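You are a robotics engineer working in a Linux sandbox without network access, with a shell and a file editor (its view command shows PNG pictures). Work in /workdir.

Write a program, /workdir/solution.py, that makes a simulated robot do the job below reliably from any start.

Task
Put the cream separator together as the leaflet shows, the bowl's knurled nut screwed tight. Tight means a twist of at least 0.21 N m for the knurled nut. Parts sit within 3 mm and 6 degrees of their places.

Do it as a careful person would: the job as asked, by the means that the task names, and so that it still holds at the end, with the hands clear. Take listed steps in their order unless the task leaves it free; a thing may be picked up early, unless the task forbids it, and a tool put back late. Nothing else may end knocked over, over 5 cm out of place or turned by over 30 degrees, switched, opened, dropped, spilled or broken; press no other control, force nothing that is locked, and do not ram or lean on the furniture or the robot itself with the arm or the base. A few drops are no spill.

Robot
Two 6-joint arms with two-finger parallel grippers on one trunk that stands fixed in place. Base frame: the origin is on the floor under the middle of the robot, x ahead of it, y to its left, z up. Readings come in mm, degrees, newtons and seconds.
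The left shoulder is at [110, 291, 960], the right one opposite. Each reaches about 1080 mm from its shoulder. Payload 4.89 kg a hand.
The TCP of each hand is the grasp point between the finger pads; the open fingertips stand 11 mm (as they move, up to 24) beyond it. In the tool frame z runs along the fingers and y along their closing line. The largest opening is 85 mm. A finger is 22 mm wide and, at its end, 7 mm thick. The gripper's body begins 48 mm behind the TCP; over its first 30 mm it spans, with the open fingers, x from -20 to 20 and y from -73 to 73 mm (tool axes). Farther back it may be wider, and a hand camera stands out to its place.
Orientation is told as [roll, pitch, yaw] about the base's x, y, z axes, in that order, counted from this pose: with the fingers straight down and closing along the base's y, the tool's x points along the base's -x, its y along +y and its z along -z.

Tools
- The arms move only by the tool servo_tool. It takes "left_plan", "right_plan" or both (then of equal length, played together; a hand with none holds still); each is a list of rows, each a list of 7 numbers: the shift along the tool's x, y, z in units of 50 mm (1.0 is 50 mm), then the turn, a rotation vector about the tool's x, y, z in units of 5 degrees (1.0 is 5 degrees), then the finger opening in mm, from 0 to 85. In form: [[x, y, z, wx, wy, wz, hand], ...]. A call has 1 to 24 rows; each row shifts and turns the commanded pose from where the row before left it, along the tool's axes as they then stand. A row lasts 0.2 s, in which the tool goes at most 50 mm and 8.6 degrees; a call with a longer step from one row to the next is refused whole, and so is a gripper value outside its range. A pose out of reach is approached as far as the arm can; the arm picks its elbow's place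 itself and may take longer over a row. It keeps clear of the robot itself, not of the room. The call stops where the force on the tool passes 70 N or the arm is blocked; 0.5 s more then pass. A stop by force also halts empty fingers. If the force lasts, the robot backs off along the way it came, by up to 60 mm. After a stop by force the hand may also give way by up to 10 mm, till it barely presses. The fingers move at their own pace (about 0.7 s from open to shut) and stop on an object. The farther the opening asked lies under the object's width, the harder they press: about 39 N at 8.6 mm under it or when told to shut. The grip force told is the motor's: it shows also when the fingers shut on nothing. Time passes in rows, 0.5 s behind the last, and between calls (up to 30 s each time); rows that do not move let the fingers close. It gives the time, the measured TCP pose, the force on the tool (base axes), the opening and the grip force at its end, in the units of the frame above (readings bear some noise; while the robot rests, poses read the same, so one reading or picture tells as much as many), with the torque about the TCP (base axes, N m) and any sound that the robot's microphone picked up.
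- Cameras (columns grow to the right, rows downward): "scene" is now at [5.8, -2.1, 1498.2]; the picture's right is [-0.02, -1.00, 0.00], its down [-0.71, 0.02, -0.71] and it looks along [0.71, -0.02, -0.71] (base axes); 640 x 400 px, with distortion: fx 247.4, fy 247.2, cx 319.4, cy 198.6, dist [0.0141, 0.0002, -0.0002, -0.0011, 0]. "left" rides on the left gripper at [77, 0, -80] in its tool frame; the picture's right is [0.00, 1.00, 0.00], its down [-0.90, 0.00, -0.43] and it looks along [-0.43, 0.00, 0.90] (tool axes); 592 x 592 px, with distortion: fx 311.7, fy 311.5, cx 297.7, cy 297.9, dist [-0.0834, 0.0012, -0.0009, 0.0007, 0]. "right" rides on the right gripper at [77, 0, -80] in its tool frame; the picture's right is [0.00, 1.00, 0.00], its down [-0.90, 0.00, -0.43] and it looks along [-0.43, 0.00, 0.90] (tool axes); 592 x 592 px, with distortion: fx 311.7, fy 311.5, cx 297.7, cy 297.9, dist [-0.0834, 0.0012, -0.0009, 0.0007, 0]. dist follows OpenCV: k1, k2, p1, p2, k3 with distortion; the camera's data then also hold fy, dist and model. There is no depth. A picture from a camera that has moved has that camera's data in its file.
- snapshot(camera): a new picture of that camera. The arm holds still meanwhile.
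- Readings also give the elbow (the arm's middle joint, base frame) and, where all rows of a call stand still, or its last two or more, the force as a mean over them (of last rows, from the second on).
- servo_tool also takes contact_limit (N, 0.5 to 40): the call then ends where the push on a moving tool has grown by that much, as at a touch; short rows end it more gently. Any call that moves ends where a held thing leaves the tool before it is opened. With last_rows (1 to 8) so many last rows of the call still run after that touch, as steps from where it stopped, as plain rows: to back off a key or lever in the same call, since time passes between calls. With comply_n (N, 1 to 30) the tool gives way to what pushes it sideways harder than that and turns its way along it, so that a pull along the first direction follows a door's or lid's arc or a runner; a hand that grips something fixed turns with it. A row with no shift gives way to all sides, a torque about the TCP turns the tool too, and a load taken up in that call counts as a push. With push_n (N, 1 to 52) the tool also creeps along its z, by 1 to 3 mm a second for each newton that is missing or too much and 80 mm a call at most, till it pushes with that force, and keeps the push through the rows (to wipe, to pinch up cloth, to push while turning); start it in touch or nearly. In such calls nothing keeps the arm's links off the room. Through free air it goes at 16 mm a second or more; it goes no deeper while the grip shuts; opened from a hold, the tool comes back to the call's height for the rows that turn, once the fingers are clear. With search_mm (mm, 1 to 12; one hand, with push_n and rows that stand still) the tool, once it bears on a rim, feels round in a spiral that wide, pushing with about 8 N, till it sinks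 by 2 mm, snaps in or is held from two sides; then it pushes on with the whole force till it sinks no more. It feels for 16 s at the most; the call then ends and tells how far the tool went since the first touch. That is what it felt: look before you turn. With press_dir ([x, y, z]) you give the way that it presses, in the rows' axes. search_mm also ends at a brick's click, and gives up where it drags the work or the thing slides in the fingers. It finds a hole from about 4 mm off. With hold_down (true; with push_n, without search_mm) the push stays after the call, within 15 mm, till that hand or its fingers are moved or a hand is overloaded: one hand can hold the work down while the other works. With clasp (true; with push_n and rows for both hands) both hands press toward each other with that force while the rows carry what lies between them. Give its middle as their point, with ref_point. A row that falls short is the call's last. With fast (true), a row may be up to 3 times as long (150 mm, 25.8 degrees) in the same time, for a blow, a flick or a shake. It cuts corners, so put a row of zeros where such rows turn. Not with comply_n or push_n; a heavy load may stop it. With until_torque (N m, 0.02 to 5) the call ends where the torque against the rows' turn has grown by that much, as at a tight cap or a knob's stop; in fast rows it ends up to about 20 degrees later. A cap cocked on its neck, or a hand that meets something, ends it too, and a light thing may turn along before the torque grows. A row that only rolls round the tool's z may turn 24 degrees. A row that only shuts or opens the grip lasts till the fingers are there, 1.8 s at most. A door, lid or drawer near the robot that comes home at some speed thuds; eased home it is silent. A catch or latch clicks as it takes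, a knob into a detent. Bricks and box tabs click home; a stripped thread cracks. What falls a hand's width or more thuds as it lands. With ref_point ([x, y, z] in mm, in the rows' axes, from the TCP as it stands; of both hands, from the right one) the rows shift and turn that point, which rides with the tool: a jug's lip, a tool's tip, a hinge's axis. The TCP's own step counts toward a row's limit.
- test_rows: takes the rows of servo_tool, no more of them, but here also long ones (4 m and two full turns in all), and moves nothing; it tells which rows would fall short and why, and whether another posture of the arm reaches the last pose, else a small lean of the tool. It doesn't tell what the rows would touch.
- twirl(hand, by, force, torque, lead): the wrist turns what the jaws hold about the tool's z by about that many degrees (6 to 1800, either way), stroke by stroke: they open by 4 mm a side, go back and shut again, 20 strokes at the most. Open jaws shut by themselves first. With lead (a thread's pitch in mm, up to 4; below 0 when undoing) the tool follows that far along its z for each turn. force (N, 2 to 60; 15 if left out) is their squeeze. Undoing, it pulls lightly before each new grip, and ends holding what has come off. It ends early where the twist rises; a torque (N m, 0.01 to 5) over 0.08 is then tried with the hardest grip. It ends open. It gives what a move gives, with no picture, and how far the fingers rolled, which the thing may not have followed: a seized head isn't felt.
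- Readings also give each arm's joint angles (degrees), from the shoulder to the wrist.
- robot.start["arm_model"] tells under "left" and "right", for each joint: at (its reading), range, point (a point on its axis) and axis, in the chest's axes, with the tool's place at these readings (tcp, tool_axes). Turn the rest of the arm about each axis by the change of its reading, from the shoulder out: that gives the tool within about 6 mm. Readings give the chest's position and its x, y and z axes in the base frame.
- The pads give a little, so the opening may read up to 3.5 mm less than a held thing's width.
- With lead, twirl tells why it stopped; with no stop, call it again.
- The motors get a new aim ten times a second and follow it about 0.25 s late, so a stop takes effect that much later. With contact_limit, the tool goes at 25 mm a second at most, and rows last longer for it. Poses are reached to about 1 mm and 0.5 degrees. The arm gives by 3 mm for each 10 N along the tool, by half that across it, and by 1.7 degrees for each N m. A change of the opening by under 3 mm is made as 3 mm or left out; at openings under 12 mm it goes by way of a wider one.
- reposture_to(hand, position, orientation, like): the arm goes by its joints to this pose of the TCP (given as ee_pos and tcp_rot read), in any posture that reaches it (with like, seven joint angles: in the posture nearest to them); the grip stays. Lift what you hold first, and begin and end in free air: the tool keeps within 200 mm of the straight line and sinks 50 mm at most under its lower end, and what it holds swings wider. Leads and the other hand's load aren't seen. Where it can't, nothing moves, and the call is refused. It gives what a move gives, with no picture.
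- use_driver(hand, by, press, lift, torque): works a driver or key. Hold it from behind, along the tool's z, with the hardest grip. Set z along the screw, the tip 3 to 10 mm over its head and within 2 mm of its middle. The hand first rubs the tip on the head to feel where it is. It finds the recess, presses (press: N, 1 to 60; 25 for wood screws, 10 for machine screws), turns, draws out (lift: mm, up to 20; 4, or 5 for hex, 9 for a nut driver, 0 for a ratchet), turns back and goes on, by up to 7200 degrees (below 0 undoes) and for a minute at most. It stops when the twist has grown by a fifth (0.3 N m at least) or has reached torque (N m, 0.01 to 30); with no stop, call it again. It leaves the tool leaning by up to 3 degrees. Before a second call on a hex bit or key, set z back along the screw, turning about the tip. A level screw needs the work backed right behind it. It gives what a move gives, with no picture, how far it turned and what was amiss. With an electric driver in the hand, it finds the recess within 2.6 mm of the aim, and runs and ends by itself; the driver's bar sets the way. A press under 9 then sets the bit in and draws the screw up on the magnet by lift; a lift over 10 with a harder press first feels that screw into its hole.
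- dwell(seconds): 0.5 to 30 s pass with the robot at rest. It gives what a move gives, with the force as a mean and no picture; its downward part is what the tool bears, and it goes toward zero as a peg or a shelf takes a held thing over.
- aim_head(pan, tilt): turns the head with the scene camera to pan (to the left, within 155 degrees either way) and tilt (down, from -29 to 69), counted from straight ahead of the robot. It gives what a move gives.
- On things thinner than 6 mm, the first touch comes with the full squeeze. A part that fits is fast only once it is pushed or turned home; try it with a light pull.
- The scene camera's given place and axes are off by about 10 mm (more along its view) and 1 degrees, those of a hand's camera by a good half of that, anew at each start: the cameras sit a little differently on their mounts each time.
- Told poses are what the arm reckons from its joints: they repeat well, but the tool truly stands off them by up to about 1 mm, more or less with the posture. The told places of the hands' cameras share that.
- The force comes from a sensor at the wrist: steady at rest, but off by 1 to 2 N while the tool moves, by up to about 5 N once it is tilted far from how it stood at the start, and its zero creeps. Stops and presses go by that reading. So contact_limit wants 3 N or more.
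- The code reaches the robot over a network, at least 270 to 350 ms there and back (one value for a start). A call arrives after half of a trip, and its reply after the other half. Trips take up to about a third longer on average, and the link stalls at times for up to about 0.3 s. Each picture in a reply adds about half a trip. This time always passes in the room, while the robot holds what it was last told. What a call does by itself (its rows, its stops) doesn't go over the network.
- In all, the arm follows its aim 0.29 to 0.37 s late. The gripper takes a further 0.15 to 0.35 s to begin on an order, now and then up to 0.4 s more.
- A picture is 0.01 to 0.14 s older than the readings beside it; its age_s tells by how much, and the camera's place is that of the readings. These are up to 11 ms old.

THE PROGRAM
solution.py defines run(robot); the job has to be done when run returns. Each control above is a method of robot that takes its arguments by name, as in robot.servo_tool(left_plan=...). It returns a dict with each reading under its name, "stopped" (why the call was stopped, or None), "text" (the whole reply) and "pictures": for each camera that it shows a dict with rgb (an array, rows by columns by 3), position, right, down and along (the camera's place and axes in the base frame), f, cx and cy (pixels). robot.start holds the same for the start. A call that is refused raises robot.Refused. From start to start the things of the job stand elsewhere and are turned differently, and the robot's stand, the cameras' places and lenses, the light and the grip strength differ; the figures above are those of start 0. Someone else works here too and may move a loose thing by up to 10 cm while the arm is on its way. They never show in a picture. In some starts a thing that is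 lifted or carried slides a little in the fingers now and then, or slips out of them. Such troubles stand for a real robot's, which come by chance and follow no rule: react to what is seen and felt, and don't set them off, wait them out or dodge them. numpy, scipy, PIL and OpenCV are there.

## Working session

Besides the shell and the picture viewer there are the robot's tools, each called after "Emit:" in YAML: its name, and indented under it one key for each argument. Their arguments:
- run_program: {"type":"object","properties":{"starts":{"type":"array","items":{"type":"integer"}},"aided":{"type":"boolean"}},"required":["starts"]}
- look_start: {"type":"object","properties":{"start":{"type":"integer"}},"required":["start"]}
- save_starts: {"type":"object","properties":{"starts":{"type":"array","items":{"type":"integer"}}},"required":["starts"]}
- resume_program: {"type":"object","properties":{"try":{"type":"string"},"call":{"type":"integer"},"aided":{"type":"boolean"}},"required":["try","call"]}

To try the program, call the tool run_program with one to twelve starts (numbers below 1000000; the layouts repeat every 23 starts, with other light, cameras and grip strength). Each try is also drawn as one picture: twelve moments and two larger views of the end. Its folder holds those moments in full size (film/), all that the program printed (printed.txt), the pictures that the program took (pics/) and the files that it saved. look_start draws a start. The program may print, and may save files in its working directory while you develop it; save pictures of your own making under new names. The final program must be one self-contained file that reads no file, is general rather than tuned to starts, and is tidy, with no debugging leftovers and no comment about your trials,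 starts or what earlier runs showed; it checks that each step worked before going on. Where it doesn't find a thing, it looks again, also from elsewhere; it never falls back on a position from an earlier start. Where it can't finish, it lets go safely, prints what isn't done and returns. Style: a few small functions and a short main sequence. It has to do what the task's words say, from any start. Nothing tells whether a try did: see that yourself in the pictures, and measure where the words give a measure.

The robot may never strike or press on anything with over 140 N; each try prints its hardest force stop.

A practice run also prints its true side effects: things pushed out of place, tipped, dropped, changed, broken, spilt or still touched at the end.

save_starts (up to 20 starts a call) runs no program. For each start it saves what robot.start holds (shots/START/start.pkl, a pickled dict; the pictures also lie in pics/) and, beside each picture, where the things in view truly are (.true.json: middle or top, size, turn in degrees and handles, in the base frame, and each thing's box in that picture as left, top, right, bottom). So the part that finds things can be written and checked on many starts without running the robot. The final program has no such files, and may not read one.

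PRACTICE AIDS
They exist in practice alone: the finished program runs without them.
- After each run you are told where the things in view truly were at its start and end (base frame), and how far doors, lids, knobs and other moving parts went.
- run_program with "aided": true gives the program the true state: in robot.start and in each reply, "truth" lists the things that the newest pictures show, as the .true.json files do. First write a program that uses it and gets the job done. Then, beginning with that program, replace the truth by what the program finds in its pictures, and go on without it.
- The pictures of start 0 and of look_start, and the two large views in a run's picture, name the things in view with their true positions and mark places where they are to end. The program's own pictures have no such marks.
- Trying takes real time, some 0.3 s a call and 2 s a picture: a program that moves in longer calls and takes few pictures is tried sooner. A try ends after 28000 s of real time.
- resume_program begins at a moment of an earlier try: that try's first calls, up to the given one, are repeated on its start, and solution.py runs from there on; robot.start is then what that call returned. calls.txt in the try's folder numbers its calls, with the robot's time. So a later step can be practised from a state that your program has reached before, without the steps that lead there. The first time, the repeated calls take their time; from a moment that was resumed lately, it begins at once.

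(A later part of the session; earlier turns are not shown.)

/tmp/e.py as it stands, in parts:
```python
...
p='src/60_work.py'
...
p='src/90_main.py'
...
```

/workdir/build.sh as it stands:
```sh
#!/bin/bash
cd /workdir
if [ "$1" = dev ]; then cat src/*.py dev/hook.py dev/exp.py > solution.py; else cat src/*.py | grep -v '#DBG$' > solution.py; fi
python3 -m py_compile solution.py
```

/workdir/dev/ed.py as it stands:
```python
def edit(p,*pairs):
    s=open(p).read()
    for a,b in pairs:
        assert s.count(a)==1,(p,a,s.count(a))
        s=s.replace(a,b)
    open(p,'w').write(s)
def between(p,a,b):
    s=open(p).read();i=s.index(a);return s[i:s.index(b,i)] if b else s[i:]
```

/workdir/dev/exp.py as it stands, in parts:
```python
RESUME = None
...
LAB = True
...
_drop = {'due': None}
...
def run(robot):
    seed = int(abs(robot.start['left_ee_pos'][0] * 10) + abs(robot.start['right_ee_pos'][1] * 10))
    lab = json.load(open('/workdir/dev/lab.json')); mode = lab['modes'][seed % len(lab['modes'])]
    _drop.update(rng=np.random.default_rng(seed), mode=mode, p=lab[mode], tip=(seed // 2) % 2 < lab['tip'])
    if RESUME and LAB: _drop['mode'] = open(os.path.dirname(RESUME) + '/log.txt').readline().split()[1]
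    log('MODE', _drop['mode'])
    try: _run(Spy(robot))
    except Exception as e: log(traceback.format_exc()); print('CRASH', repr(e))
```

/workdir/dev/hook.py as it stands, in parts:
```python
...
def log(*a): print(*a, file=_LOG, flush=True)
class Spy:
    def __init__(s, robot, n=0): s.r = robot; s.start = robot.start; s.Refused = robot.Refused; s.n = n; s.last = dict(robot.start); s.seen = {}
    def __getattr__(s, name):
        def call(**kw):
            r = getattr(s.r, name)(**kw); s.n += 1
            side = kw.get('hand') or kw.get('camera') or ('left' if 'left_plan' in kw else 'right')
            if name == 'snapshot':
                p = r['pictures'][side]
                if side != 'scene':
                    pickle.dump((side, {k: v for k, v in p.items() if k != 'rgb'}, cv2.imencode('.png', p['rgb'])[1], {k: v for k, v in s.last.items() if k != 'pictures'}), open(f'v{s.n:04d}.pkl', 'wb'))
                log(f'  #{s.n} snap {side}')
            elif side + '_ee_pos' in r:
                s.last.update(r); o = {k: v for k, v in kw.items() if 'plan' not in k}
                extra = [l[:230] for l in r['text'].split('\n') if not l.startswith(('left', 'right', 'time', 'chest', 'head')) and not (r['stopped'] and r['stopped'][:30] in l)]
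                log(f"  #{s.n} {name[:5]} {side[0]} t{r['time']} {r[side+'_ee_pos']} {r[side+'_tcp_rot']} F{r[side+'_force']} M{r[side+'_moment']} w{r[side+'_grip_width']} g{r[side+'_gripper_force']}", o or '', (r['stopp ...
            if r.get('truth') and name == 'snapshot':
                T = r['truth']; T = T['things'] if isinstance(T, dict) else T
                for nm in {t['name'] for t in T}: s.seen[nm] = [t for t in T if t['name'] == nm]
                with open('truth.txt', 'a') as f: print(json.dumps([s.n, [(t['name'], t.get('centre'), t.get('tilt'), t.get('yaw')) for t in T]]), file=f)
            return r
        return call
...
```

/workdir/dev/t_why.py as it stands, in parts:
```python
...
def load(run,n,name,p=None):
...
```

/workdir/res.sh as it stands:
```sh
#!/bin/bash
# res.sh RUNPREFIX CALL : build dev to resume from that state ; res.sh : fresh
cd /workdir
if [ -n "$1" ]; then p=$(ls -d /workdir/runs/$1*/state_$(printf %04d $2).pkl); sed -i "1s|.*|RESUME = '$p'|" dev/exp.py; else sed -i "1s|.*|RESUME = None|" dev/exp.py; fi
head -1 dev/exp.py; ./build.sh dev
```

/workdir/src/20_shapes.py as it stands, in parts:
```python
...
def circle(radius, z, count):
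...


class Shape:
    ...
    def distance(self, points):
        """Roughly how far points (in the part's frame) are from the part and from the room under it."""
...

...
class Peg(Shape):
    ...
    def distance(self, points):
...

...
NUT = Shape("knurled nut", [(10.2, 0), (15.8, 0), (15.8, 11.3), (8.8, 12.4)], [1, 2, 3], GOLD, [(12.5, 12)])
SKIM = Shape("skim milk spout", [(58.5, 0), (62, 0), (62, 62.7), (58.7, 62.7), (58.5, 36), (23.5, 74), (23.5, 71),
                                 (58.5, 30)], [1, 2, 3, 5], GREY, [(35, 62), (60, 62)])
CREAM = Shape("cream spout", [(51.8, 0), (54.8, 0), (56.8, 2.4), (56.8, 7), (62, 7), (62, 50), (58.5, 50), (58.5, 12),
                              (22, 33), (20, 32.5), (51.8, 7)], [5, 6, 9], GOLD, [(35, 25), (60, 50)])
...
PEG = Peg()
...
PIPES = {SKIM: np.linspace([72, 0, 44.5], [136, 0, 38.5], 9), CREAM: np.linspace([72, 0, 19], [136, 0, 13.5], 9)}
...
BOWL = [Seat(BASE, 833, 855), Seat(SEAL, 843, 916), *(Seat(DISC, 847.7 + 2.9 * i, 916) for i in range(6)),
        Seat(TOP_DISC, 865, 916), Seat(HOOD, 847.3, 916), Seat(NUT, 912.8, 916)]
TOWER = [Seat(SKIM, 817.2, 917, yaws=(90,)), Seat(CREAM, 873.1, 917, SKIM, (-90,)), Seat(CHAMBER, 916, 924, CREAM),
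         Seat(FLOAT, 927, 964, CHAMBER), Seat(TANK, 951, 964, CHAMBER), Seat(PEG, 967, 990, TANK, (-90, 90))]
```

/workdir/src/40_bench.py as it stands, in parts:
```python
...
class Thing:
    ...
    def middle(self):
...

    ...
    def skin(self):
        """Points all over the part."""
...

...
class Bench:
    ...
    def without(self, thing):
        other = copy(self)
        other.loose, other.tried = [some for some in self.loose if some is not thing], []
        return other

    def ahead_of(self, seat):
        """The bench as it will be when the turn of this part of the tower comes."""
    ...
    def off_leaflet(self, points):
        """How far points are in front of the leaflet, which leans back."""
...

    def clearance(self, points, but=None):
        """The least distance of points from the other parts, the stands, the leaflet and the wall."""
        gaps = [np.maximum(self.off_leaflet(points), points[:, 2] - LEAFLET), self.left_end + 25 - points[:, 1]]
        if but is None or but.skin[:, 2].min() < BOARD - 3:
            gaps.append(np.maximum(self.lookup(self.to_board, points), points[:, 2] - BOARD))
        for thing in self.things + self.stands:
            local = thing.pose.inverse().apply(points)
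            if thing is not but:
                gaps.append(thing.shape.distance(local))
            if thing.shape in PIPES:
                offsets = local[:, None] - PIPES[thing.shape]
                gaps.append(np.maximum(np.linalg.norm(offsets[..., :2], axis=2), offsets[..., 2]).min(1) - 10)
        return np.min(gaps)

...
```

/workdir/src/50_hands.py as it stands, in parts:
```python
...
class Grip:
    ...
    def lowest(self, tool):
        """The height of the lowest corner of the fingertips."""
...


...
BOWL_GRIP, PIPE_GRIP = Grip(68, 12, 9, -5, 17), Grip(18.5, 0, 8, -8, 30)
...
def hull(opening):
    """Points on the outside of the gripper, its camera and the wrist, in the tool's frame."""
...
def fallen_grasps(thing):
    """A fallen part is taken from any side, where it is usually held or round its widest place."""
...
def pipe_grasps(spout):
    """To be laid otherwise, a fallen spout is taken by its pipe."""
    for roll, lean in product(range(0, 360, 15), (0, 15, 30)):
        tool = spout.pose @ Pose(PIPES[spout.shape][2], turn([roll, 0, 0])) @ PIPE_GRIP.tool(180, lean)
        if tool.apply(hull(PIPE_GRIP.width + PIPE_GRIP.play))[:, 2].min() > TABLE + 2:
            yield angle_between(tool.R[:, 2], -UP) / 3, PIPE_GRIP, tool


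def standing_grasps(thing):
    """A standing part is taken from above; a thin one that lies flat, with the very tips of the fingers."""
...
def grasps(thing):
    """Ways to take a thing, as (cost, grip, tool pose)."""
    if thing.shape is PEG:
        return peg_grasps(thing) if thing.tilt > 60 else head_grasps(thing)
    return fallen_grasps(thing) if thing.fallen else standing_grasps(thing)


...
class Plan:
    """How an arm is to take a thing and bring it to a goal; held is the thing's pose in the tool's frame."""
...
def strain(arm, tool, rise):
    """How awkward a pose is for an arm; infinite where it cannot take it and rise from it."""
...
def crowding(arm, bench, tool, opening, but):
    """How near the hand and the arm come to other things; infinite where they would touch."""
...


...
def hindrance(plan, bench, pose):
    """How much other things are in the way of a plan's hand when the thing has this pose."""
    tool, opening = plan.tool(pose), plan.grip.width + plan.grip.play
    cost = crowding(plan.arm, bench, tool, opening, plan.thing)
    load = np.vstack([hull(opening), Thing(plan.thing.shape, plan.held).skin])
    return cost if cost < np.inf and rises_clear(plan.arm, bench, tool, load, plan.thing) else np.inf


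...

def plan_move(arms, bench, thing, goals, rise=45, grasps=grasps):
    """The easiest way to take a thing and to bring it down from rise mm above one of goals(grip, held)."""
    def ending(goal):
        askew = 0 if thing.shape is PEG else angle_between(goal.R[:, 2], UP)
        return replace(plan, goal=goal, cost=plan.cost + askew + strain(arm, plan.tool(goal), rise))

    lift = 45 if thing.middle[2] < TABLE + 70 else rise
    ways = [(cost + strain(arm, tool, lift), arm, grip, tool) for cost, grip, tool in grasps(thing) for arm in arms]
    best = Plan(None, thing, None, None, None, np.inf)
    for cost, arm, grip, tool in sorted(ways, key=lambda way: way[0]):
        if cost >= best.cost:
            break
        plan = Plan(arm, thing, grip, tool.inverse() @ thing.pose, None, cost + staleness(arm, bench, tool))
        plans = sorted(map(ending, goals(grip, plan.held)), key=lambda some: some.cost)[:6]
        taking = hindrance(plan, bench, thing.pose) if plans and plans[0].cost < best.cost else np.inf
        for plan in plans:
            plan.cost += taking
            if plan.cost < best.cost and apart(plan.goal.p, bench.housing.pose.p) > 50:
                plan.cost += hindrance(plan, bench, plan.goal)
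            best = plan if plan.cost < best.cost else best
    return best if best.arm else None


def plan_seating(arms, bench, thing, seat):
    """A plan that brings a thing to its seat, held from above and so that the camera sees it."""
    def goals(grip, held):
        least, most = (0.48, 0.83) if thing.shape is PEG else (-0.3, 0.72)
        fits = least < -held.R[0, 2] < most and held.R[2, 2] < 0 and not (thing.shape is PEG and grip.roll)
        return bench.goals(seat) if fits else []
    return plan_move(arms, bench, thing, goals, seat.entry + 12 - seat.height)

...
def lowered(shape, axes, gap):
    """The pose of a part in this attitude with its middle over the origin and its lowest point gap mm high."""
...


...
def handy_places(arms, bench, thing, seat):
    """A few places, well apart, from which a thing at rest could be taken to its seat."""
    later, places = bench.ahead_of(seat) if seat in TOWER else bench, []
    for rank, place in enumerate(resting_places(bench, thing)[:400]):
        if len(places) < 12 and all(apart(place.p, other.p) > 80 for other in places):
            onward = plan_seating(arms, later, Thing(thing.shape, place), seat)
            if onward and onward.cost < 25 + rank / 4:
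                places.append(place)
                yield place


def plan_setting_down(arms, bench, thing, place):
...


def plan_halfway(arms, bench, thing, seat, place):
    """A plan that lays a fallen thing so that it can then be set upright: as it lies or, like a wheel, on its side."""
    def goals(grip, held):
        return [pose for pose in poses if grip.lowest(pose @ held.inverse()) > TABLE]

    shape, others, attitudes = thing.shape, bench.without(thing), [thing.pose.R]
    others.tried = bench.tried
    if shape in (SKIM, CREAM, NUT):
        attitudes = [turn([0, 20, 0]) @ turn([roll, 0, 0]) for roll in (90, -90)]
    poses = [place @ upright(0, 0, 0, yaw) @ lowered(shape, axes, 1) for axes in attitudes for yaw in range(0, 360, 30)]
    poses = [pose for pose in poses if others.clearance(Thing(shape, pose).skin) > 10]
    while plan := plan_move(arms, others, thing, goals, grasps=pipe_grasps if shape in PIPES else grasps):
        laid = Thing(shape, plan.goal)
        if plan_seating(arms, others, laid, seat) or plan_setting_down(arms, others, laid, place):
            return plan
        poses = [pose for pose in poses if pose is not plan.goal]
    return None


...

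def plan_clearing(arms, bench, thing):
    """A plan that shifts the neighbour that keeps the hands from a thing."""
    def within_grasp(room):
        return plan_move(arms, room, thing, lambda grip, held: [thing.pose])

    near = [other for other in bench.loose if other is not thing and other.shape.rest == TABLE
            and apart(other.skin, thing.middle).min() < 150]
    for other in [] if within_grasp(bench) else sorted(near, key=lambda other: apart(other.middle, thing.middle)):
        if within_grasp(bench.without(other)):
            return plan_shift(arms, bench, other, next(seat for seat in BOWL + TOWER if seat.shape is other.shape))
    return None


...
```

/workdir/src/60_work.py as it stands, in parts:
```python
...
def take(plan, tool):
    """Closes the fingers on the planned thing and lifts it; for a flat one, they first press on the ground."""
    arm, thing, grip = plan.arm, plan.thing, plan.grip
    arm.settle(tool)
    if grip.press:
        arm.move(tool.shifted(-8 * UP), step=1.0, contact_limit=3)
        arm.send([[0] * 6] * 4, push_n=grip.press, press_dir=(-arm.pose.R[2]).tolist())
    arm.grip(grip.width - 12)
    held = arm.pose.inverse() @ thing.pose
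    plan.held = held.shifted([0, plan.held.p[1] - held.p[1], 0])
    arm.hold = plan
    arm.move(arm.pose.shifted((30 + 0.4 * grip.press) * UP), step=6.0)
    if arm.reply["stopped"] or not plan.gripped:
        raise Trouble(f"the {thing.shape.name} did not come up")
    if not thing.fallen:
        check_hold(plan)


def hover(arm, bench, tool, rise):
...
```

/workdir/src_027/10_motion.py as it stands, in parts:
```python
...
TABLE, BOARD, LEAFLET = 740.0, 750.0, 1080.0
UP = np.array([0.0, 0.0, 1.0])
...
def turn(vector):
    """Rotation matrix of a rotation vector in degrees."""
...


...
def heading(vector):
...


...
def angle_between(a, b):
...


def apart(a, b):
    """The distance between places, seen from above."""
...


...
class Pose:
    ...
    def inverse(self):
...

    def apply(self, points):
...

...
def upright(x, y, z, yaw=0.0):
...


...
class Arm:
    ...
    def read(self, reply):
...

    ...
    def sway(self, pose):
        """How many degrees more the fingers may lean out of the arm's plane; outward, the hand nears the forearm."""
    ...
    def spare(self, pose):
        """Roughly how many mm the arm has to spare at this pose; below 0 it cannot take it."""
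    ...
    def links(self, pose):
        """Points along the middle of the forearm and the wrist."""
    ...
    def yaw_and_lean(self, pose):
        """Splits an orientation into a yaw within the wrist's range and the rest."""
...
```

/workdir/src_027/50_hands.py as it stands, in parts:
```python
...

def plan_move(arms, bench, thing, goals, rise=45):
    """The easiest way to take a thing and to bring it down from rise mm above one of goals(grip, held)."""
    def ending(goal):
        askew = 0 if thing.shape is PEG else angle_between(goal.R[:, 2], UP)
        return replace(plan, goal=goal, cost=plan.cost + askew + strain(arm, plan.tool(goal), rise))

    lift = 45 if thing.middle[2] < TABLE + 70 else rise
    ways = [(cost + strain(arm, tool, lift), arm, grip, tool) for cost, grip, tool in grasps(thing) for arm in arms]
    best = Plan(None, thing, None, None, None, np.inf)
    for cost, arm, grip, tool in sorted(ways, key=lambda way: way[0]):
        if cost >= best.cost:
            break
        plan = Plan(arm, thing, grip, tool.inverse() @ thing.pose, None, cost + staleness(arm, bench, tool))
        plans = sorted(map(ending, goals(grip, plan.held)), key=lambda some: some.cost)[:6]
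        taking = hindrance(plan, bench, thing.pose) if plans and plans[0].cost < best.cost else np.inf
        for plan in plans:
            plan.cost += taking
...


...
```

```bash
cd /workdir/dev; cat > t_half.py <<'E'
from t_why import *
for a in sys.argv[1:]:
    r,n,name=a.split(':');arms,bench,thing,seat=load(r,int(n),name);shape=thing.shape;others=bench.without(thing)
    print(a,thing.middle,round(thing.tilt),'pipe',thing.pose.R[:,0],'low',thing.skin[:,2].min())
    G=list(pipe_grasps(thing));ok=[]
    for cost,grip,tool in G:
        for arm in arms:
            s=strain(arm,tool,45)
            if s<np.inf:
                plan=Plan(arm,thing,grip,tool.inverse()@thing.pose,None,0);h=hindrance(plan,others,thing.pose)
                print('   ',arm.side,round(cost),round(s),h,arm.yaw_and_lean(tool),'roll',plan.held.R[2].round(2))
                if h<np.inf: ok.append(plan)
    P=list(handy_places(arms,others,thing,seat))
    for place in P[:3]:
        att=[turn([0,20,0])@turn([roll,0,0]) for roll in (90,-90)]
        for i,axes in enumerate(att):
          s=''
          for yaw in range(0,360,30):
            pose=place@upright(0,0,0,yaw)@lowered(shape,axes,1);laid=Thing(shape,pose)
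            c=others.clearance(laid.skin)>10
            st=[p for p in ok if strain(p.arm,p.tool(pose),45)<np.inf]
            hi=[p for p in st if hindrance(p,others,pose)<np.inf]
            on=bool(plan_seating(arms,others,laid,seat));dn=bool(plan_setting_down(arms,others,laid,place))
            s+=f" {round(heading(pose.R[:,0]))}:{'c' if not c else ''}{len(st)}/{len(hi)}{'S' if on else ''}{'D' if dn else ''}"
          print(place.p[:2],i,s)
E
python3 t_half.py "027_start3:135:skim milk spout" "027_start13:262:cream spout" 2>&1 | cut -c1-250
```

```text
027_start3:135:skim milk spout [ 936.06 -358.08  777.  ] 180 pipe [ 0.56 -0.83  0.  ] low 739.8498420872859
    right 5 8 inf (np.float64(124.05527615403392), array([-14.63,   0.03,  -0.  ])) roll [ 0.   -0.26  0.97]
    right 10 8 inf (np.float64(124.05894868917935), array([-29.63,   0.03,   0.  ])) roll [ 0.   -0.5   0.87]
    right 11 8 inf (np.float64(128.0468923655369), array([-29.94, -13.6 ,   0.  ])) roll [-0.26 -0.48  0.84]
    right 15 8 inf (np.float64(124.06288617941993), array([-44.63,   0.03,  -0.  ])) roll [ 0.   -0.71  0.71]
    right 16 8 inf (np.float64(130.24804266185004), array([-45.05, -11.78,  -0.  ])) roll [-0.26 -0.68  0.68]
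    right 17 11 inf (np.float64(136.61273755799948), array([-46.34, -23.45,  -0.  ])) roll [-0.5  -0.61  0.61]
[ 880. -360.] 0  90:0/0 120:0/0 150:0/0SD 180:0/0SD -150:0/0SD -120:0/0SD -90:0/0SD -60:c0/0SD -30:0/0SD 0:0/0SD 30:0/0SD 60:0/0
[ 880. -360.] 1  90:0/0SD 120:0/0SD 150:0/0S 180:0/0 -150:0/0 -120:0/0 -90:0/0 -60:c0/0 -30:0/0SD 0:0/0 30:0/0SD 60:0/0SD
[ 800. -320.] 0  0:0/0SD 30:0/0SD 60:0/0SD 90:0/0 120:0/0 150:0/0SD 180:0/0SD -150:0/0SD -120:0/0SD -90:0/0SD -60:0/0SD -30:0/0SD
[ 800. -320.] 1  0:0/0D 30:0/0SD 60:0/0SD 90:0/0SD 120:0/0SD 150:0/0SD 180:0/0SD -150:0/0D -120:0/0D -90:0/0 -60:0/0 -30:0/0SD
[ 720. -280.] 0  0:0/0SD 30:0/0SD 60:0/0SD 90:0/0SD 120:0/0SD 150:0/0SD 180:0/0SD -150:0/0SD -120:0/0SD -90:0/0SD -60:0/0SD -30:0/0SD
[ 720. -280.] 1  0:0/0D 30:0/0SD 60:0/0SD 90:0/0SD 120:0/0SD 150:0/0SD 180:0/0SD -150:0/0SD -120:0/0D -90:0/0D -60:0/0SD -30:0/0SD
027_start13:262:cream spout [ 871.4  -198.83  763.93] 178 pipe [ 0.71 -0.7  -0.04] low 736.2784732211425
    right 1 8 0 (np.float64(135.14900928745294), array([-0.16, -2.48, -0.  ])) roll [-0.  0.  1.]
    right 5 8 0 (np.float64(134.8229255950597), array([-15.15,  -2.51,  -0.  ])) roll [-0.   -0.26  0.97]
    right 8 8 5.0 (np.float64(136.83526601638494), array([-15.38, -17.15,  -0.  ])) roll [-0.26 -0.25  0.93]
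    right 10 8 inf (np.float64(134.4852176916235), array([-30.14,  -2.59,  -0.  ])) roll [-0.   -0.5   0.87]
    right 12 8 inf (np.float64(138.558940225752), array([-30.58, -16.16,   0.  ])) roll [-0.26 -0.48  0.84]
    right 14 8 inf (np.float64(142.79165181878986), array([-31.71, -29.65,  -0.  ])) roll [-0.5  -0.43  0.75]
[ 720. -200.] 0  0:0/0D 30:0/0D 60:0/0D 90:0/0D 120:0/0D 150:0/0D 180:0/0SD -150:0/0SD -120:0/0SD -90:0/0SD -60:0/0SD -30:0/0SD
[ 720. -200.] 1  0:0/0SD 30:0/0SD 60:0/0SD 90:0/0SD 120:0/0SD 150:0/0SD 180:0/0SD -150:0/0SD -120:0/0SD -90:0/0SD -60:0/0SD -30:0/0SD
[ 760. -280.] 0  0:0/0D 30:0/0D 60:0/0D 90:0/0 120:0/0D 150:0/0D 180:0/0D -150:c0/0D -120:c0/0SD -90:0/0SD -60:c0/0SD -30:0/0D
[ 760. -280.] 1  0:0/0SD 30:0/0SD 60:0/0SD 90:0/0SD 120:0/0SD 150:0/0SD 180:0/0SD -150:0/0SD -120:c0/0SD -90:0/0 -60:0/0SD -30:0/0SD
[ 640. -160.] 0  0:0/0SD 30:0/0D 60:0/0D 90:0/0D 120:0/0D 150:0/0SD 180:0/0SD -150:0/0SD -120:0/0SD -90:0/0SD -60:0/0SD -30:0/0SD
[ 640. -160.] 1  0:0/0SD 30:0/0SD 60:0/0SD 90:0/0SD 120:0/0SD 150:0/0SD 180:0/0SD -150:0/0SD -120:0/0SD -90:0/0SD -60:0/0SD -30:0/0SD
```

```bash
cd /workdir/dev; cat > t_half2.py <<'E'
from t_why import *
def blame(arm,bench,tool,op):
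    pts=hull(op);W=tool.apply(pts);L=arm.links(tool)
    g={'table':W[pts[:,2]<-30][:,2].min()-TABLE,'links':bench.clearance(L)-55,'linktab':L[:,2].min()-TABLE-55,'leaflet':np.maximum(bench.off_leaflet(W),W[:,2]-LEAFLET).min()}
    for t in bench.things+bench.stands: g[t.shape.name]=min(g.get(t.shape.name,99),t.shape.distance(t.pose.inverse().apply(W)).min())
    g['all']=bench.clearance(W)
    return {k:round(v) for k,v in g.items() if v<3}
for a in sys.argv[1:]:
    r,n,name=a.split(':');arms,bench,thing,seat=load(r,int(n),name);shape=thing.shape;others=bench.without(thing)
    print(a,thing.middle,[(t.shape.name,t.middle[:2].round().tolist()) for t in others.things if apart(t.middle,thing.middle)<260])
    for cost,grip,tool in pipe_grasps(thing):
        for arm in arms:
            s=strain(arm,tool,45)
            if s<np.inf: print('   ',arm.side,arm.yaw_and_lean(tool),blame(arm,others,tool,48))
            elif arm.side=='right': print('  x',arm.yaw_and_lean(tool),round(arm.spare(tool)),round(arm.sway(tool)))
E
python3 t_half2.py "027_start3:135:skim milk spout" "027_start13:262:cream spout" 2>&1 | cut -c1-250
```

```text
027_start3:135:skim milk spout [ 936.06 -358.08  777.  ] [('milk tank', [995.0, -556.0]), ('cream spout', [1073.0, -264.0]), ('float chamber', [751.0, -508.0])]
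  x (np.float64(124.04053495699493), array([45.37,  0.03,  0.  ])) -182 24
  x (np.float64(117.74048819823932), array([ 45.8 , -11.67,   0.  ])) -221 35
  x (np.float64(111.25901963247706), array([ 47.1 , -23.22,   0.  ])) -250 46
  x (np.float64(124.04448999877599), array([30.37,  0.03,  0.  ])) -124 31
  x (np.float64(119.95125818976419), array([ 30.69, -13.53,  -0.  ])) -164 42
  x (np.float64(115.72502287090157), array([ 31.69, -27.01,  -0.  ])) -199 52
  x (np.float64(124.04817211469602), array([15.37,  0.03,  0.  ])) -64 39
  x (np.float64(122.01225185628041), array([ 15.55, -14.61,   0.  ])) -106 50
  x (np.float64(119.90601646986154), array([ 16.08, -29.22,   0.  ])) -146 53
  x (np.float64(124.0517256588244), array([ 0.37,  0.03, -0.  ])) -5 49
  x (np.float64(124.00254666475134), array([  0.38, -14.97,  -0.  ])) -48 53
  x (np.float64(123.95163605476328), array([  0.39, -29.97,  -0.  ])) -93 44
    right (np.float64(124.05527615403392), array([-14.63,   0.03,  -0.  ])) {'milk tank': 0, 'all': 0}
  x (np.float64(125.99116383927957), array([-14.79, -14.64,   0.  ])) 7 42
  x (np.float64(127.99403672079121), array([-15.3 , -29.29,  -0.  ])) -44 34
    right (np.float64(124.05894868917935), array([-29.63,   0.03,   0.  ])) {'milk tank': 0, 'all': 0}
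    right (np.float64(128.0468923655369), array([-29.94, -13.6 ,   0.  ])) {'milk tank': 0, 'all': 0}
  x (np.float64(132.16496730452974), array([-30.91, -27.15,  -0.  ])) 0 23
    right (np.float64(124.06288617941993), array([-44.63,   0.03,  -0.  ])) {'milk tank': 0, 'all': 0}
    right (np.float64(130.24804266185004), array([-45.05, -11.78,  -0.  ])) {'milk tank': 0, 'all': 0}
    right (np.float64(136.61273755799948), array([-46.34, -23.45,  -0.  ])) {'milk tank': 0, 'all': 0}
027_start13:262:cream spout [ 871.4  -198.83  763.93] [('milk tank', [905.0, -456.0]), ('float', [917.0, 45.0])]
  x (np.float64(135.81230239586762), array([29.82, -2.59,  0.  ])) -90 33
  x (np.float64(131.78401110610872), array([ 30.26, -16.19,  -0.  ])) -131 43
  x (np.float64(127.59830079098634), array([ 31.37, -29.71,   0.  ])) -167 53
  x (np.float64(135.47497263749327), array([14.83, -2.5 ,  0.  ])) -31 41
  x (np.float64(133.50577891366194), array([ 15.06, -17.16,   0.  ])) -74 51
  x (np.float64(131.45629592941668), array([ 15.64, -31.8 ,   0.  ])) -115 51
    right (np.float64(135.14900928745294), array([-0.16, -2.48, -0.  ])) {}
  x (np.float64(135.17021885960276), array([ -0.16, -17.48,   0.  ])) -16 51
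  x (np.float64(135.19230451125313), array([ -0.17, -32.48,   0.  ])) -63 42
    right (np.float64(134.8229255950597), array([-15.15,  -2.51,  -0.  ])) {}
    right (np.float64(136.83526601638494), array([-15.38, -17.15,  -0.  ])) {}
  x (np.float64(138.9296073912755), array([-15.98, -31.77,   0.  ])) -13 33
    right (np.float64(134.4852176916235), array([-30.14,  -2.59,  -0.  ])) {'milk tank': 0, 'all': 0}
    right (np.float64(138.558940225752), array([-30.58, -16.16,   0.  ])) {'milk tank': 0, 'all': 0}
    right (np.float64(142.79165181878986), array([-31.71, -29.65,  -0.  ])) {'milk tank': 0, 'all': 0}
```

```bash
cd /workdir/dev; python3 - <<'E'
from ed import edit
s=open('../src/50_hands.py').read()
a=s.index('def plan_halfway');b=s.index('def plan_clearing')
s=s[:a]+'''def plan_halfway(arms, bench, thing, seat, place, on_side):
    """A plan that lays a fallen thing, like a wheel on its side or as it lies, so that it can then be set upright."""
    def goals(grip, held):
        return [pose for pose in poses if grip.lowest(pose @ held.inverse()) > TABLE]

    def leads_on(laid):
        return (plan_seating(arms, others, laid, seat) or plan_setting_down(arms, others, laid, place)
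                or shape in PIPES and not on_side and plan_halfway(arms, others, laid, seat, place, True))

    shape, others = thing.shape, bench.without(thing)
    attitudes = [turn([0, 20, 0]) @ turn([roll, 0, 0]) for roll in (90, -90)] if on_side else [thing.pose.R]
    poses = [place @ upright(0, 0, 0, yaw) @ lowered(shape, axes, 1) for axes in attitudes for yaw in range(0, 360, 30)]
    poses = [pose for pose in poses if others.clearance(Thing(shape, pose).skin) > 10]
    while plan := plan_move(arms, others, thing, goals, grasps=pipe_grasps if shape in PIPES else grasps):
        if leads_on(Thing(shape, plan.goal)):
            return plan
        poses = [pose for pose in poses if pose is not plan.goal]
    return None


def plan_shift(arms, bench, thing, seat):
    """A plan that lays a thing where it can be taken for its seat; failing that, where it can be turned over."""
    places = []
    for place in handy_places(arms, bench.without(thing), thing, seat):
        if plan := plan_setting_down(arms, bench, thing, place):
            return plan
        places.append(place)
    ways = product((True, False) if thing.shape in (SKIM, CREAM, NUT) else (False,), places[:5] if thing.fallen else ())
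    return next(filter(None, (plan_halfway(arms, bench, thing, seat, place, on_side) for on_side, place in ways)), None)


'''+s[b:]
open('../src/50_hands.py','w').write(s)
edit('../src/40_bench.py',("        other.loose, other.tried = [some for some in self.loose if some is not thing], []\n","        other.loose = [some for some in self.loose if some is not thing]\n"))
edit('../src/50_hands.py',("""    later, places = bench.ahead_of(seat) if seat in TOWER else bench, []
""","""    later, places = bench.ahead_of(seat) if seat in TOWER else copy(bench), []
    later.tried = []
"""))
E
grep -n "without(" ../src/*.py
(time python3 t_why.py "027_start3:135:skim milk spout" "027_start3:219:skim milk spout" "027_start19:146:cream spout" "027_start13:149:cream spout" "027_start13:262:cream spout" ) 2>&1 | cut -c1-600
```

```text
../src/40_bench.py:135:    def without(self, thing):
../src/50_hands.py:268:    shape, others = thing.shape, bench.without(thing)
../src/50_hands.py:282:    for place in handy_places(arms, bench.without(thing), thing, seat):
../src/50_hands.py:298:        if within_grasp(bench.without(other)):
skim milk spout [ 936.06 -358.08  777.  ] 180 hd -142 housing [800. -50.] {'strain': 672} ok 0 []
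    SHIFT skim milk spout IMPOSSIBLE 7s | NUDGE right (np.float64(4.042611245273924), array([ -0., -25.,  -0.])) [ 876. -425.  768.] [ 884. -381.  768.] 3s NO
skim milk spout [ 879.25 -364.21  777.97] 176 hd 132 housing [800. -50.] {'strain': 672} ok 0 []
    SHIFT milk:r y-84 l-3>22 c111 to [ 720. -280.] t90 6s | shift GAP -9 | milk:r y-70 l-42>45 c62 OK
cream spout [1040.19  -39.8   803.78] 92 hd 73 housing [750.  -0.] {'strain': 568} ok 0 []
    SHIFT cream spout IMPOSSIBLE 7s | NUDGE right (np.float64(21.200316890241094), array([ -0., -45.,  -0.])) [1014.  -95.  768.] [992. -56. 768.] 4s NO
cream spout [ 944.78 -189.22  802.29] 90 hd -171 housing [750.  50.] {'strain': 505, 'links': 19, 'table': 6} ok 34 [('r', 18, 4.8, (np.float64(6.897331664636583), array([  4.59, -45.  ,   0.  ]))), ('r', 18, 4.8, (np.float64(6.897331664636596), array([  4.59, -45.  ,  -0.  ])))]
    cream:r y-161 l-42>45 c51 OK
cream spout [ 871.4  -198.83  763.93] 178 hd 131 housing [750.  50.] {'strain': 672} ok 0 []
    SHIFT cream:r y135 l2>2 c187 to [ 720. -200.] t178 6s | shift GAP -52 | SHIFT cream:r y16 l3>22 c105 to [ 720. -200.] t90 7s | shift GAP -52 | cream:r y-58 l-45>45 c27 OK

real	0m47.901s
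user	0m46.047s
sys	0m0.143s
```

```bash
cd /workdir/dev; python3 - <<'E'
from ed import edit
edit('../src/40_bench.py',("""            local = thing.pose.inverse().apply(points)
            if thing is not but:
                gaps.append(thing.shape.distance(local))
            if thing.shape in PIPES:
                offsets = local[:, None] - PIPES[thing.shape]
""","""            if thing is not but:
                gaps.append(thing.shape.distance(thing.pose.inverse().apply(points)))
            if thing.shape in PIPES:
                offsets = points[:, None] - thing.pose.apply(PIPES[thing.shape])
"""))
edit('../src/50_hands.py',("""    return fallen_grasps(thing) if thing.fallen else standing_grasps(thing)
""","""    if not thing.fallen:
        return standing_grasps(thing)
    return [*fallen_grasps(thing), *(pipe_grasps(thing) if thing.shape in PIPES else ())]
"""),
("""    cost = crowding(plan.arm, bench, tool, opening, plan.thing)
""","""    bench = bench.without(plan.thing) if plan.grip is PIPE_GRIP else bench
    cost = crowding(plan.arm, bench, tool, opening, plan.thing)
"""),
("rise=45, grasps=grasps):","rise=45):"),
("goals, grasps=pipe_grasps if shape in PIPES else grasps):","goals):"),
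("while plan := plan_move(arms, others, thing","while plan := plan_move(arms, bench, thing"),
("""        fits = least < -held.R[0, 2] < most and held.R[2, 2] < 0 and not (thing.shape is PEG and grip.roll)
        return bench.goals(seat) if fits else []
""","""        firm = not (grip is PIPE_GRIP or thing.shape is PEG and grip.roll)
        return bench.goals(seat) if firm and least < -held.R[0, 2] < most and held.R[2, 2] < 0 else []
"""),
("""            yield angle_between(tool.R[:, 2], -UP) / 3, PIPE_GRIP, tool""","""            yield 20 + angle_between(tool.R[:, 2], -UP) / 3, PIPE_GRIP, tool"""))
E
(time python3 t_why.py "027_start3:135:skim milk spout" "027_start3:219:skim milk spout" "027_start19:146:cream spout" "027_start13:90:cream spout" "027_start13:262:cream spout" ) 2>&1 | cut -c1-600
```

```text
skim milk spout [ 936.06 -358.08  777.  ] 180 hd -142 housing [800. -50.] {'strain': 708, 'milk tank': 6} ok 0 []
    SHIFT skim milk spout IMPOSSIBLE 7s | CLEAR tank:r y-40 l-0>-0 c2 [ 880. -520.  740.] | SHIFT skim milk spout IMPOSSIBLE 7s | CLEAR tank:r y-10 l-0>-0 c0 [ 880. -520.  740.] | SHIFT skim milk spout IMPOSSIBLE 7s | CLEAR tank:r y-10 l-0>-0 c0 [ 880. -520.  740.] | SHIFT skim milk spout IMPOSSIBLE 7s | CLEAR tank:r y-10 l-0>-0 c0 [ 880. -520.  740.] NO
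skim milk spout [ 879.25 -364.21  777.97] 176 hd 132 housing [800. -50.] {'strain': 706, 'pipe/wall': 3, 'links': 1} ok 16 [('r', 21, 18.5, (np.float64(-82.3273200523129), array([-1.98,  2.91,  0.  ]))), ('r', 24, 18.5, (np.float64(-82.7099330675409), array([13.01,  2.94, -0.  ])))]
    SHIFT milk:r y-92 l6>-10 c105 to [ 720. -280.] t49 5s OK
cream spout [1040.19  -39.8   803.78] 92 hd 73 housing [750.  -0.] {'strain': 614} ok 0 []
    SHIFT cream spout IMPOSSIBLE 8s | NUDGE right (np.float64(111.20031689024107), array([-45.,  -0.,   0.])) [1033.  -97.  765.] [1026.  -53.  765.] 4s NO
cream spout [ 903.7  -165.1   802.52] 89 hd -22 housing [750.  50.] {'strain': 587, 'links': 2} ok 1 [('r', 33, 18.5, (np.float64(-105.31794950869556), array([ 29.53, -25.35,  -0.  ])))]
    SHIFT cream:r y-105 l25>21 c143 to [ 880. -160.] t90 7s | cream:l y137 l-37>45 c93 OK
cream spout [ 871.4  -198.83  763.93] 178 hd 131 housing [750.  50.] {'strain': 696, 'milk tank': 3} ok 3 [('r', 21, 18.5, (np.float64(135.14900928745294), array([-0.16, -2.48, -0.  ]))), ('r', 25, 18.5, (np.float64(134.8229255950597), array([-15.15,  -2.51,  -0.  ])))]
    SHIFT cream:r y135 l2>2 c207 to [ 720. -200.] t178 7s | SHIFT cream:r y8 l12>-10 c135 to [ 720. -200.] t49 5s OK

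real	1m22.395s
user	1m19.326s
sys	0m0.172s
```

```bash
cd /workdir/dev; python3 - <<'E'
from ed import edit
edit('../src/50_hands.py',("""        if within_grasp(bench.without(other)):
            return plan_shift(arms, bench, other, next(seat for seat in BOWL + TOWER if seat.shape is other.shape))
""","""        if within_grasp(bench.without(other)):
            away = copy(bench)
            away.used = [*bench.used, *(thing.middle + circle(140, 0, 8))]
            return plan_shift(arms, away, other, next(seat for seat in BOWL + TOWER if seat.shape is other.shape))
"""))
E
(time python3 t_why.py "027_start3:135:skim milk spout" ) 2>&1 | cut -c1-600; cat t_cock.py; grep -nE "sits|=== |MISHAP|TRUE|put " ../runs/027_start1/log.txt | sed -n 10,50p | cut -c1-220
```

```text
skim milk spout [ 936.06 -358.08  777.  ] 180 hd -142 housing [800. -50.] {'strain': 708, 'milk tank': 6} ok 0 []
    SHIFT skim milk spout IMPOSSIBLE 8s | CLEAR tank:r y20 l-0>-0 c2 [ 720. -240.  740.] | SHIFT milk:r y124 l-0>22 c134 to [ 880. -360.] t90 5s | milk:r y88 l-45>45 c33 OK

real	0m18.284s
user	0m16.983s
sys	0m0.243s
exec(open('/workdir/dev/off.py').read())
from multiprocessing import Pool
def cases(run):
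    L=open(f'/workdir/runs/{run}/log.txt').read().split('\n');out=[];pend=[]
    for i,l in enumerate(L):
        m=re.match(r'  #(\d+) snap',L[i-1])
        if l.startswith('  pipe') and m and 'contact_limit' in L[i-2]: pend.append(int(m[1]))
        m=re.match(r'=== build_up (.*) state at call (\d+)',l)
        if m: out+=[(run,n,int(m[2]),m[1]) for n in pend[-2:] if 'tank' in m[1] or 'cream' in m[1]];pend=[]
    return out
def one(c):
    run,n,st,name=c
    try: arms,bench,_=pstate(f'/workdir/runs/{run}/state_{st:04d}.pkl')
    except Exception as e: return str(e)
    V=pviews(run,arms,n,n);o=f'{run} {n} {name[:5]} {V[0].arm.side[0]}';t0=time.time()
    for seat in TOWER[:3]:
        t=bench.seated(seat.shape)
        if not t: continue
        scr=[x for x in bench.stack if x is not t and x.shape.radius>60]
        a=fit(V,ALL_ROUND[t.shape],t.pose,(2,2,0),screens=scr)
        s=polish(V,ALL_ROUND[t.shape],[t.pose],scr)
        o+=f' | {t.shape.name[:5]} {a.match:.2f} -> {s.match:.2f} sh {s.share:.2f} tilt {Thing(t.shape,s.pose).tilt:.1f} z {s.pose.p[2]-seat.height:.1f}'
    return o+f' {time.time()-t0:.0f}s'
C=sum([cases(r) for r in ['027_start1','027_start6','027_start2','027_start9','027_start21','025_start23','025_start24','025_start28']],[])
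with Pool(2) as p:
    for o in p.imap(one,C): print(o,flush=True)
185:=== build_up cream spout state at call 125
205:put float chamber [749.89 100.72 915.88] over seat -0.1 short -4 [ 0.4 -0.2  0.8]
211:sits float chamber [-0.01 -0.3   0.11] [-0.    0.17  0.02] 0.92 1.0 1.0
212:=== build_up float chamber state at call 144
229:MISHAP the hand lost its load or did not get through
241:TRUE [([1003.0, 20.0, 756.0], 0, 164.0)]
242:=== found state at call 165
261:put float [750.13 100.42 927.29] over seat 0.2 short -4 [ 1.2 -0.5 -0.2]
267:sits float [ 0.68 -1.09 -1.43] [ 0.55  1.59 -0.  ] 0.6 0.75 0.41
268:=== build_up float state at call 183
287:MISHAP the hand lost its load or did not get through
300:TRUE [([782.0, -71.0, 791.0], 0, 139.0)]
301:=== found state at call 207
324:put milk tank [749.68 100.51 963.69] over seat 12.7 short -4 [ 0.7  0.3 -0.9]
333:put milk tank [751.76  99.58 958.  ] over seat 6.5 short -4 [ 0.4 -0.2 -0.5]
342:put milk tank [749.39  97.89 948.81] over seat -3.1 short -4 [-0.5 -2.5  1.5]
348:sits milk tank [-1.19  0.93  5.47] [ 1.34  0.37 -0.09] 0.33 0.85 0.93
351:sits milk tank [1.19 1.69 3.13] [ 1.74 -0.44  0.29] 0.37 0.98 0.91
354:sits milk tank [1.08 1.85 2.98] [ 2.01 -0.52  0.63] 0.37 0.92 0.9
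382:=== build_up milk tank state at call 268
400:MISHAP the hand lost its load or did not get through
420:TRUE [([636.0, 396.0, 756.0], 90, -86.0)]
421:=== found state at call 291
473:TRUE [([723.0, 382.0, 756.0], 90, -102.0)]
474:=== found state at call 327
475:MISHAP there is no way to take the tap peg
500:TRUE [([865.0, 241.0, 778.0], 0, -103.0)]
501:=== found state at call 345
523:TRUE [([883.0, 324.0, 766.0], 0, -102.0)]
524:=== found state at call 361
590:TRUE [([699.0, 277.0, 771.0], 0, -103.0), ([717.0, 358.0, 771.0], 1, -102.0), ([735.0, 442.0, 771.0], 0, -102.0), ([782.0, 259.0, 771.0], 1, -103.0), ([800.0, 342.0, 771.0], 0, -102.0), ([818.0, 424.0, 771.0], 0, -10
591:=== found state at call 406
655:TRUE [([723.0, 382.0, 756.0], 90, -102.0)]
656:=== found state at call 442
657:MISHAP the tap peg is not to be found
721:TRUE [([699.0, 277.0, 771.0], 0, -103.0), ([717.0, 358.0, 771.0], 1, -102.0), ([735.0, 442.0, 771.0], 0, -102.0), ([782.0, 259.0, 771.0], 1, -103.0), ([800.0, 342.0, 771.0], 0, -102.0), ([818.0, 424.0, 771.0], 0, -10
722:=== found state at call 489
780:TRUE [([723.0, 382.0, 756.0], 90, -102.0)]
781:=== found state at call 525
782:MISHAP the tap peg is not to be found
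844:TRUE [([723.0, 382.0, 756.0], 90, -102.0)]
```

```bash
cd /workdir/dev; python3 - <<'E'
from ed import edit
edit('hook.py',("            r = getattr(s.r, name)(**kw); s.n += 1\n","            if s.n > getattr(s, 'cap', 9999) and False: pass\n            if s.n > CAP[0]: raise RuntimeError('cap')\n            r = getattr(s.r, name)(**kw); s.n += 1\n"),("class Spy:","CAP = [9999]\nclass Spy:"),("            if s.n > getattr(s, 'cap', 9999) and False: pass\n",""))
edit('exp.py',("    log('MODE', _drop['mode'])\n","    log('MODE', _drop['mode'])\n    if LAB: CAP[0] = lab['cap'] + (int(RESUME[-8:-4]) if RESUME else 0)\n"))
E
echo '{"modes": ["tower"], "bowl": 0.7, "tower": 0.5, "tip": 0, "cap": 220}' > lab.json
cd ..; sed -i 's|runs/\$1\*/state|runs/$1/state|' res.sh; ./res.sh 027_start1 207
```

```text
RESUME = '/workdir/runs/027_start1/state_0207.pkl'
```

Emit:
resume_program:
  try: "027_start1"
  call: 207
  aided: true

```text
start 1: the program ran to its end; ended at 1105 s after 221 calls; force stops 0; side effects: none; picture: runs/028_start1/film.png
truly, at the start (base frame, mm): bowl base middle [702.0, 619.0, 781.0], turned -9.0 degrees; rubber seal middle [808.0, 358.0, 766.0], turned -92.0 degrees; cone disc middle [635.0, 279.0, 771.0], turned -92.0 degrees; cone disc middle [638.0, 364.0, 771.0], turned -92.0 degrees; cone disc middle [641.0, 449.0, 771.0], turned -92.0 degrees; cone disc middle [720.0, 276.0, 771.0], turned -92.0 degrees; cone disc middle [723.0, 361.0, 771.0], turned -92.0 degrees; cone disc middle [726.0, 446.0, 771.0], turned -92.0 degrees; necked top disc middle [805.0, 273.0, 778.0], turned -92.0 degrees; bowl hood middle [817.0, 624.0, 768.0], turned -49.0 degrees; skim milk spout middle [680.0, -79.0, 777.0], turned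 -69.0 degrees; cream spout middle [991.0, -115.0, 765.0], turned -3.0 degrees; float chamber middle [635.0, -322.0, 763.0], turned -139.0 degrees; float middle [1015.0, 16.0, 756.0], turned 162.0 degrees; milk tank middle [870.0, -352.0, 791.0], turned 106.0 degrees; tap peg middle [655.0, 518.0, 747.0], turned -115.0 degrees
truly, at the end (base frame, mm): bowl base middle [702.0, 619.0, 781.0], turned -9.0 degrees; rubber seal middle [808.0, 358.0, 766.0], turned -92.0 degrees; cone disc middle [635.0, 279.0, 771.0], turned -92.0 degrees; cone disc middle [638.0, 364.0, 771.0], turned -92.0 degrees; cone disc middle [641.0, 449.0, 771.0], turned -92.0 degrees; cone disc middle [720.0, 276.0, 771.0], turned -92.0 degrees; cone disc middle [723.0, 361.0, 771.0], turned -92.0 degrees; cone disc middle [726.0, 446.0, 771.0], turned -92.0 degrees; necked top disc middle [805.0, 273.0, 778.0], turned -92.0 degrees; bowl hood middle [817.0, 624.0, 768.0], turned -49.0 degrees; skim milk spout middle [749.0, 142.0, 854.0], turned -90.0 degrees; cream spout middle [733.0, 69.0, 899.0], turned -109.0 degrees; float chamber middle [748.0, 103.0, 943.0], turned -109.0 degrees; float middle [751.0, 100.0, 946.0], turned 139.0 degrees; milk tank middle [752.0, 97.0, 1005.0], turned 129.0 degrees; tap peg middle [655.0, 518.0, 747.0], turned -115.0 degrees
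Mishap: the float chamber does not sit right
Mishap: the cream spout does not sit right
Mishap: the skim milk spout does not sit right
Mishap: the milk tank does not sit right
CRASH RuntimeError('cap')
```

```bash
cd /workdir; ./build.sh; cp solution_026.py solution.py; grep -nE "sits|=== |MISHAP|TRUE|put |plan |pipe|located|FOUND|nudge" runs/028_start1/log.txt | cut -c1-220
```

```text
4:sits float chamber [-1.56  1.1   3.2 ] [ 5.35 -2.14  8.57] 0.86 1.0 1.0
7:sits float chamber [-1.43  1.06  2.93] [ 5.34 -1.63  2.39] 0.88 1.0 1.0
10:sits float chamber [-1.41  0.97  3.09] [ 5.44 -1.55  0.82] 0.88 1.0 1.0
11:MISHAP the float chamber does not sit right
15:plan float right 0 40.08731383172403 [ 0. -6. -0.] -> 20.000000000000014 [-0. -6. -0.] [ 640. -160.  740.] 0 cost 26 12.8
35:plan float chamber right 6 10.905292975819165 [ 5.07 -2.51 -0.  ] -> 19.999999999999993 [-0. -0.  0.] [ 880. -240.  740.] 0 cost 2 59.2
58:sits cream spout [0.67 6.3  3.82] [ 5.1  -1.88 -3.17] 0.7 1.0 0.95
61:sits cream spout [0.44 6.29 4.01] [ 5.45 -1.7   1.41] 0.84 0.92 0.95
64:sits cream spout [0.48 6.42 3.9 ] [ 5.44 -1.79  1.68] 0.82 0.9 0.96
65:  pipe cream spout -88.5 by -19.5 0.56
66:MISHAP the cream spout does not sit right
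70:plan cream spout right 6 71.93330574311183 [ 0.07 -5.73 -0.  ] -> 0.0 [ 0.  0. -0.] [ 720. -280.  740.] 0 cost 3 4.8
74:  pipe cream spout -108.1 by 1.0 0.25
93:sits skim milk spout [-1.88  2.61  0.35] [ 0.02 -0.01  0.07] 0.92 1.0 1.0
96:sits skim milk spout [-1.63  2.41 -0.14] [-0.19 -0.09  3.64] 0.76 1.0 1.0
99:sits skim milk spout [-1.53  2.19  0.27] [-0.28 -0.41 -0.43] 0.77 1.0 1.0
100:  pipe skim milk spout 89.8 by -1.0 0.82
101:MISHAP the skim milk spout does not sit right
105:plan skim milk spout right 0 98.765651934943 [-0.36  0.34 -0.  ] -> 10.000000000000002 [-0. -0. -0.] [ 840. -400.  740.] 0 cost 4 4.5
109:  pipe skim milk spout 88.8 by 0.7 0.58
127:plan skim milk spout right 0 -40.000000000000036 [0. 0. 0.] -> 50.087313831724025 [ 0.  0. -0.] [749.97  99.77 817.2 ] 0 cost 4 4.5
131:  pipe skim milk spout 0.0 by -1.0 0.62
148:put skim milk spout [749.93  99.46 816.72] over seat -0.4 short -4 [ 0.9 -0.1  0.4]
154:sits skim milk spout [-0.07 -0.36  0.38] [ 0.01  0.05 -0.  ] 0.91 1.0 0.99
159:  pipe skim milk spout 90.1 by -0.8 0.89
160:=== build_up skim milk spout state at call 324
161:plan cream spout right 0 -40.00000000000003 [0. 0. 0.] -> 50.08731383172403 [ 0.  0. -0.] [749.89  99.41 873.1 ] 0 cost 4 4.8
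168:  pipe cream spout 180.0 by 1.5 0.78
183:put cream spout [750.57  99.58 874.13] over seat 0.8 short -4 [ 0.4 -0.6  0.3]
189:sits cream spout [0.62 0.34 0.18] [-0.01 -0.02 -0.  ] 0.86 0.96 0.9
194:  pipe skim milk spout 89.3 by 0.0 0.93
198:  pipe cream spout -89.9 by -0.4 0.84
199:=== build_up cream spout state at call 352
200:plan float chamber right 0 9.999999999999961 [0. 0. 0.] -> 40.087313831724 [0. 0. 0.] [750.51  99.75 916.  ] 0 cost 2 59.2
219:put float chamber [750.44  99.57 916.08] over seat 0.1 short -4 [ 0.  -0.3 -1.4]
225:sits float chamber [-0.08 -0.18  0.16] [-0.02  0.13 -0.02] 0.93 1.0 1.0
226:=== build_up float chamber state at call 371
227:plan float left 0 -50.00000000000003 [0. 0. 0.] -> -19.912686168275997 [ 0.  0. -0.] [750.43  99.58 927.  ] 0 cost 1 12.8
251:put float [750.14 100.55 926.32] over seat -0.7 short -4 [-0.1  0.9  0.3]
257:sits float [-0.51  0.63 -1.14] [ 0.47  0.44 -0.  ] 0.64 1.0 0.75
258:=== build_up float state at call 395
259:plan milk tank right 0 20.0 [13.  0. -0.] -> 10.087313831724053 [13. -0. -0.] [750.43  99.58 951.  ] 0 cost 1 7.5
279:put milk tank [751.56  98.92 956.51] over seat 5.5 short -4 [ 0.5 -0.8 -1. ]
288:put milk tank [751.25  99.31 949.97] over seat -4.3 short -4 [ 0.5 -0.6 -2.5]
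294:sits milk tank [-2.36  2.08  4.42] [ 6.01  4.53 -4.38] 0.83 1.0 0.95
297:sits milk tank [-2.3   2.23  4.13] [ 6.08  4.35 -1.37] 0.88 1.0 0.94
300:sits milk tank [-2.24  2.4   3.8 ] [ 5.82  4.6  -5.27] 0.9 1.0 0.93
301:MISHAP the milk tank does not sit right
304:plan milk tank right 7 45.42978858786351 [ -5.75 -16.12   0.  ] -> 61.718733878160094 [-13.15 -14.74  -0.  ] [ 880. -160.  740.] 0 cost 12 7.5
```

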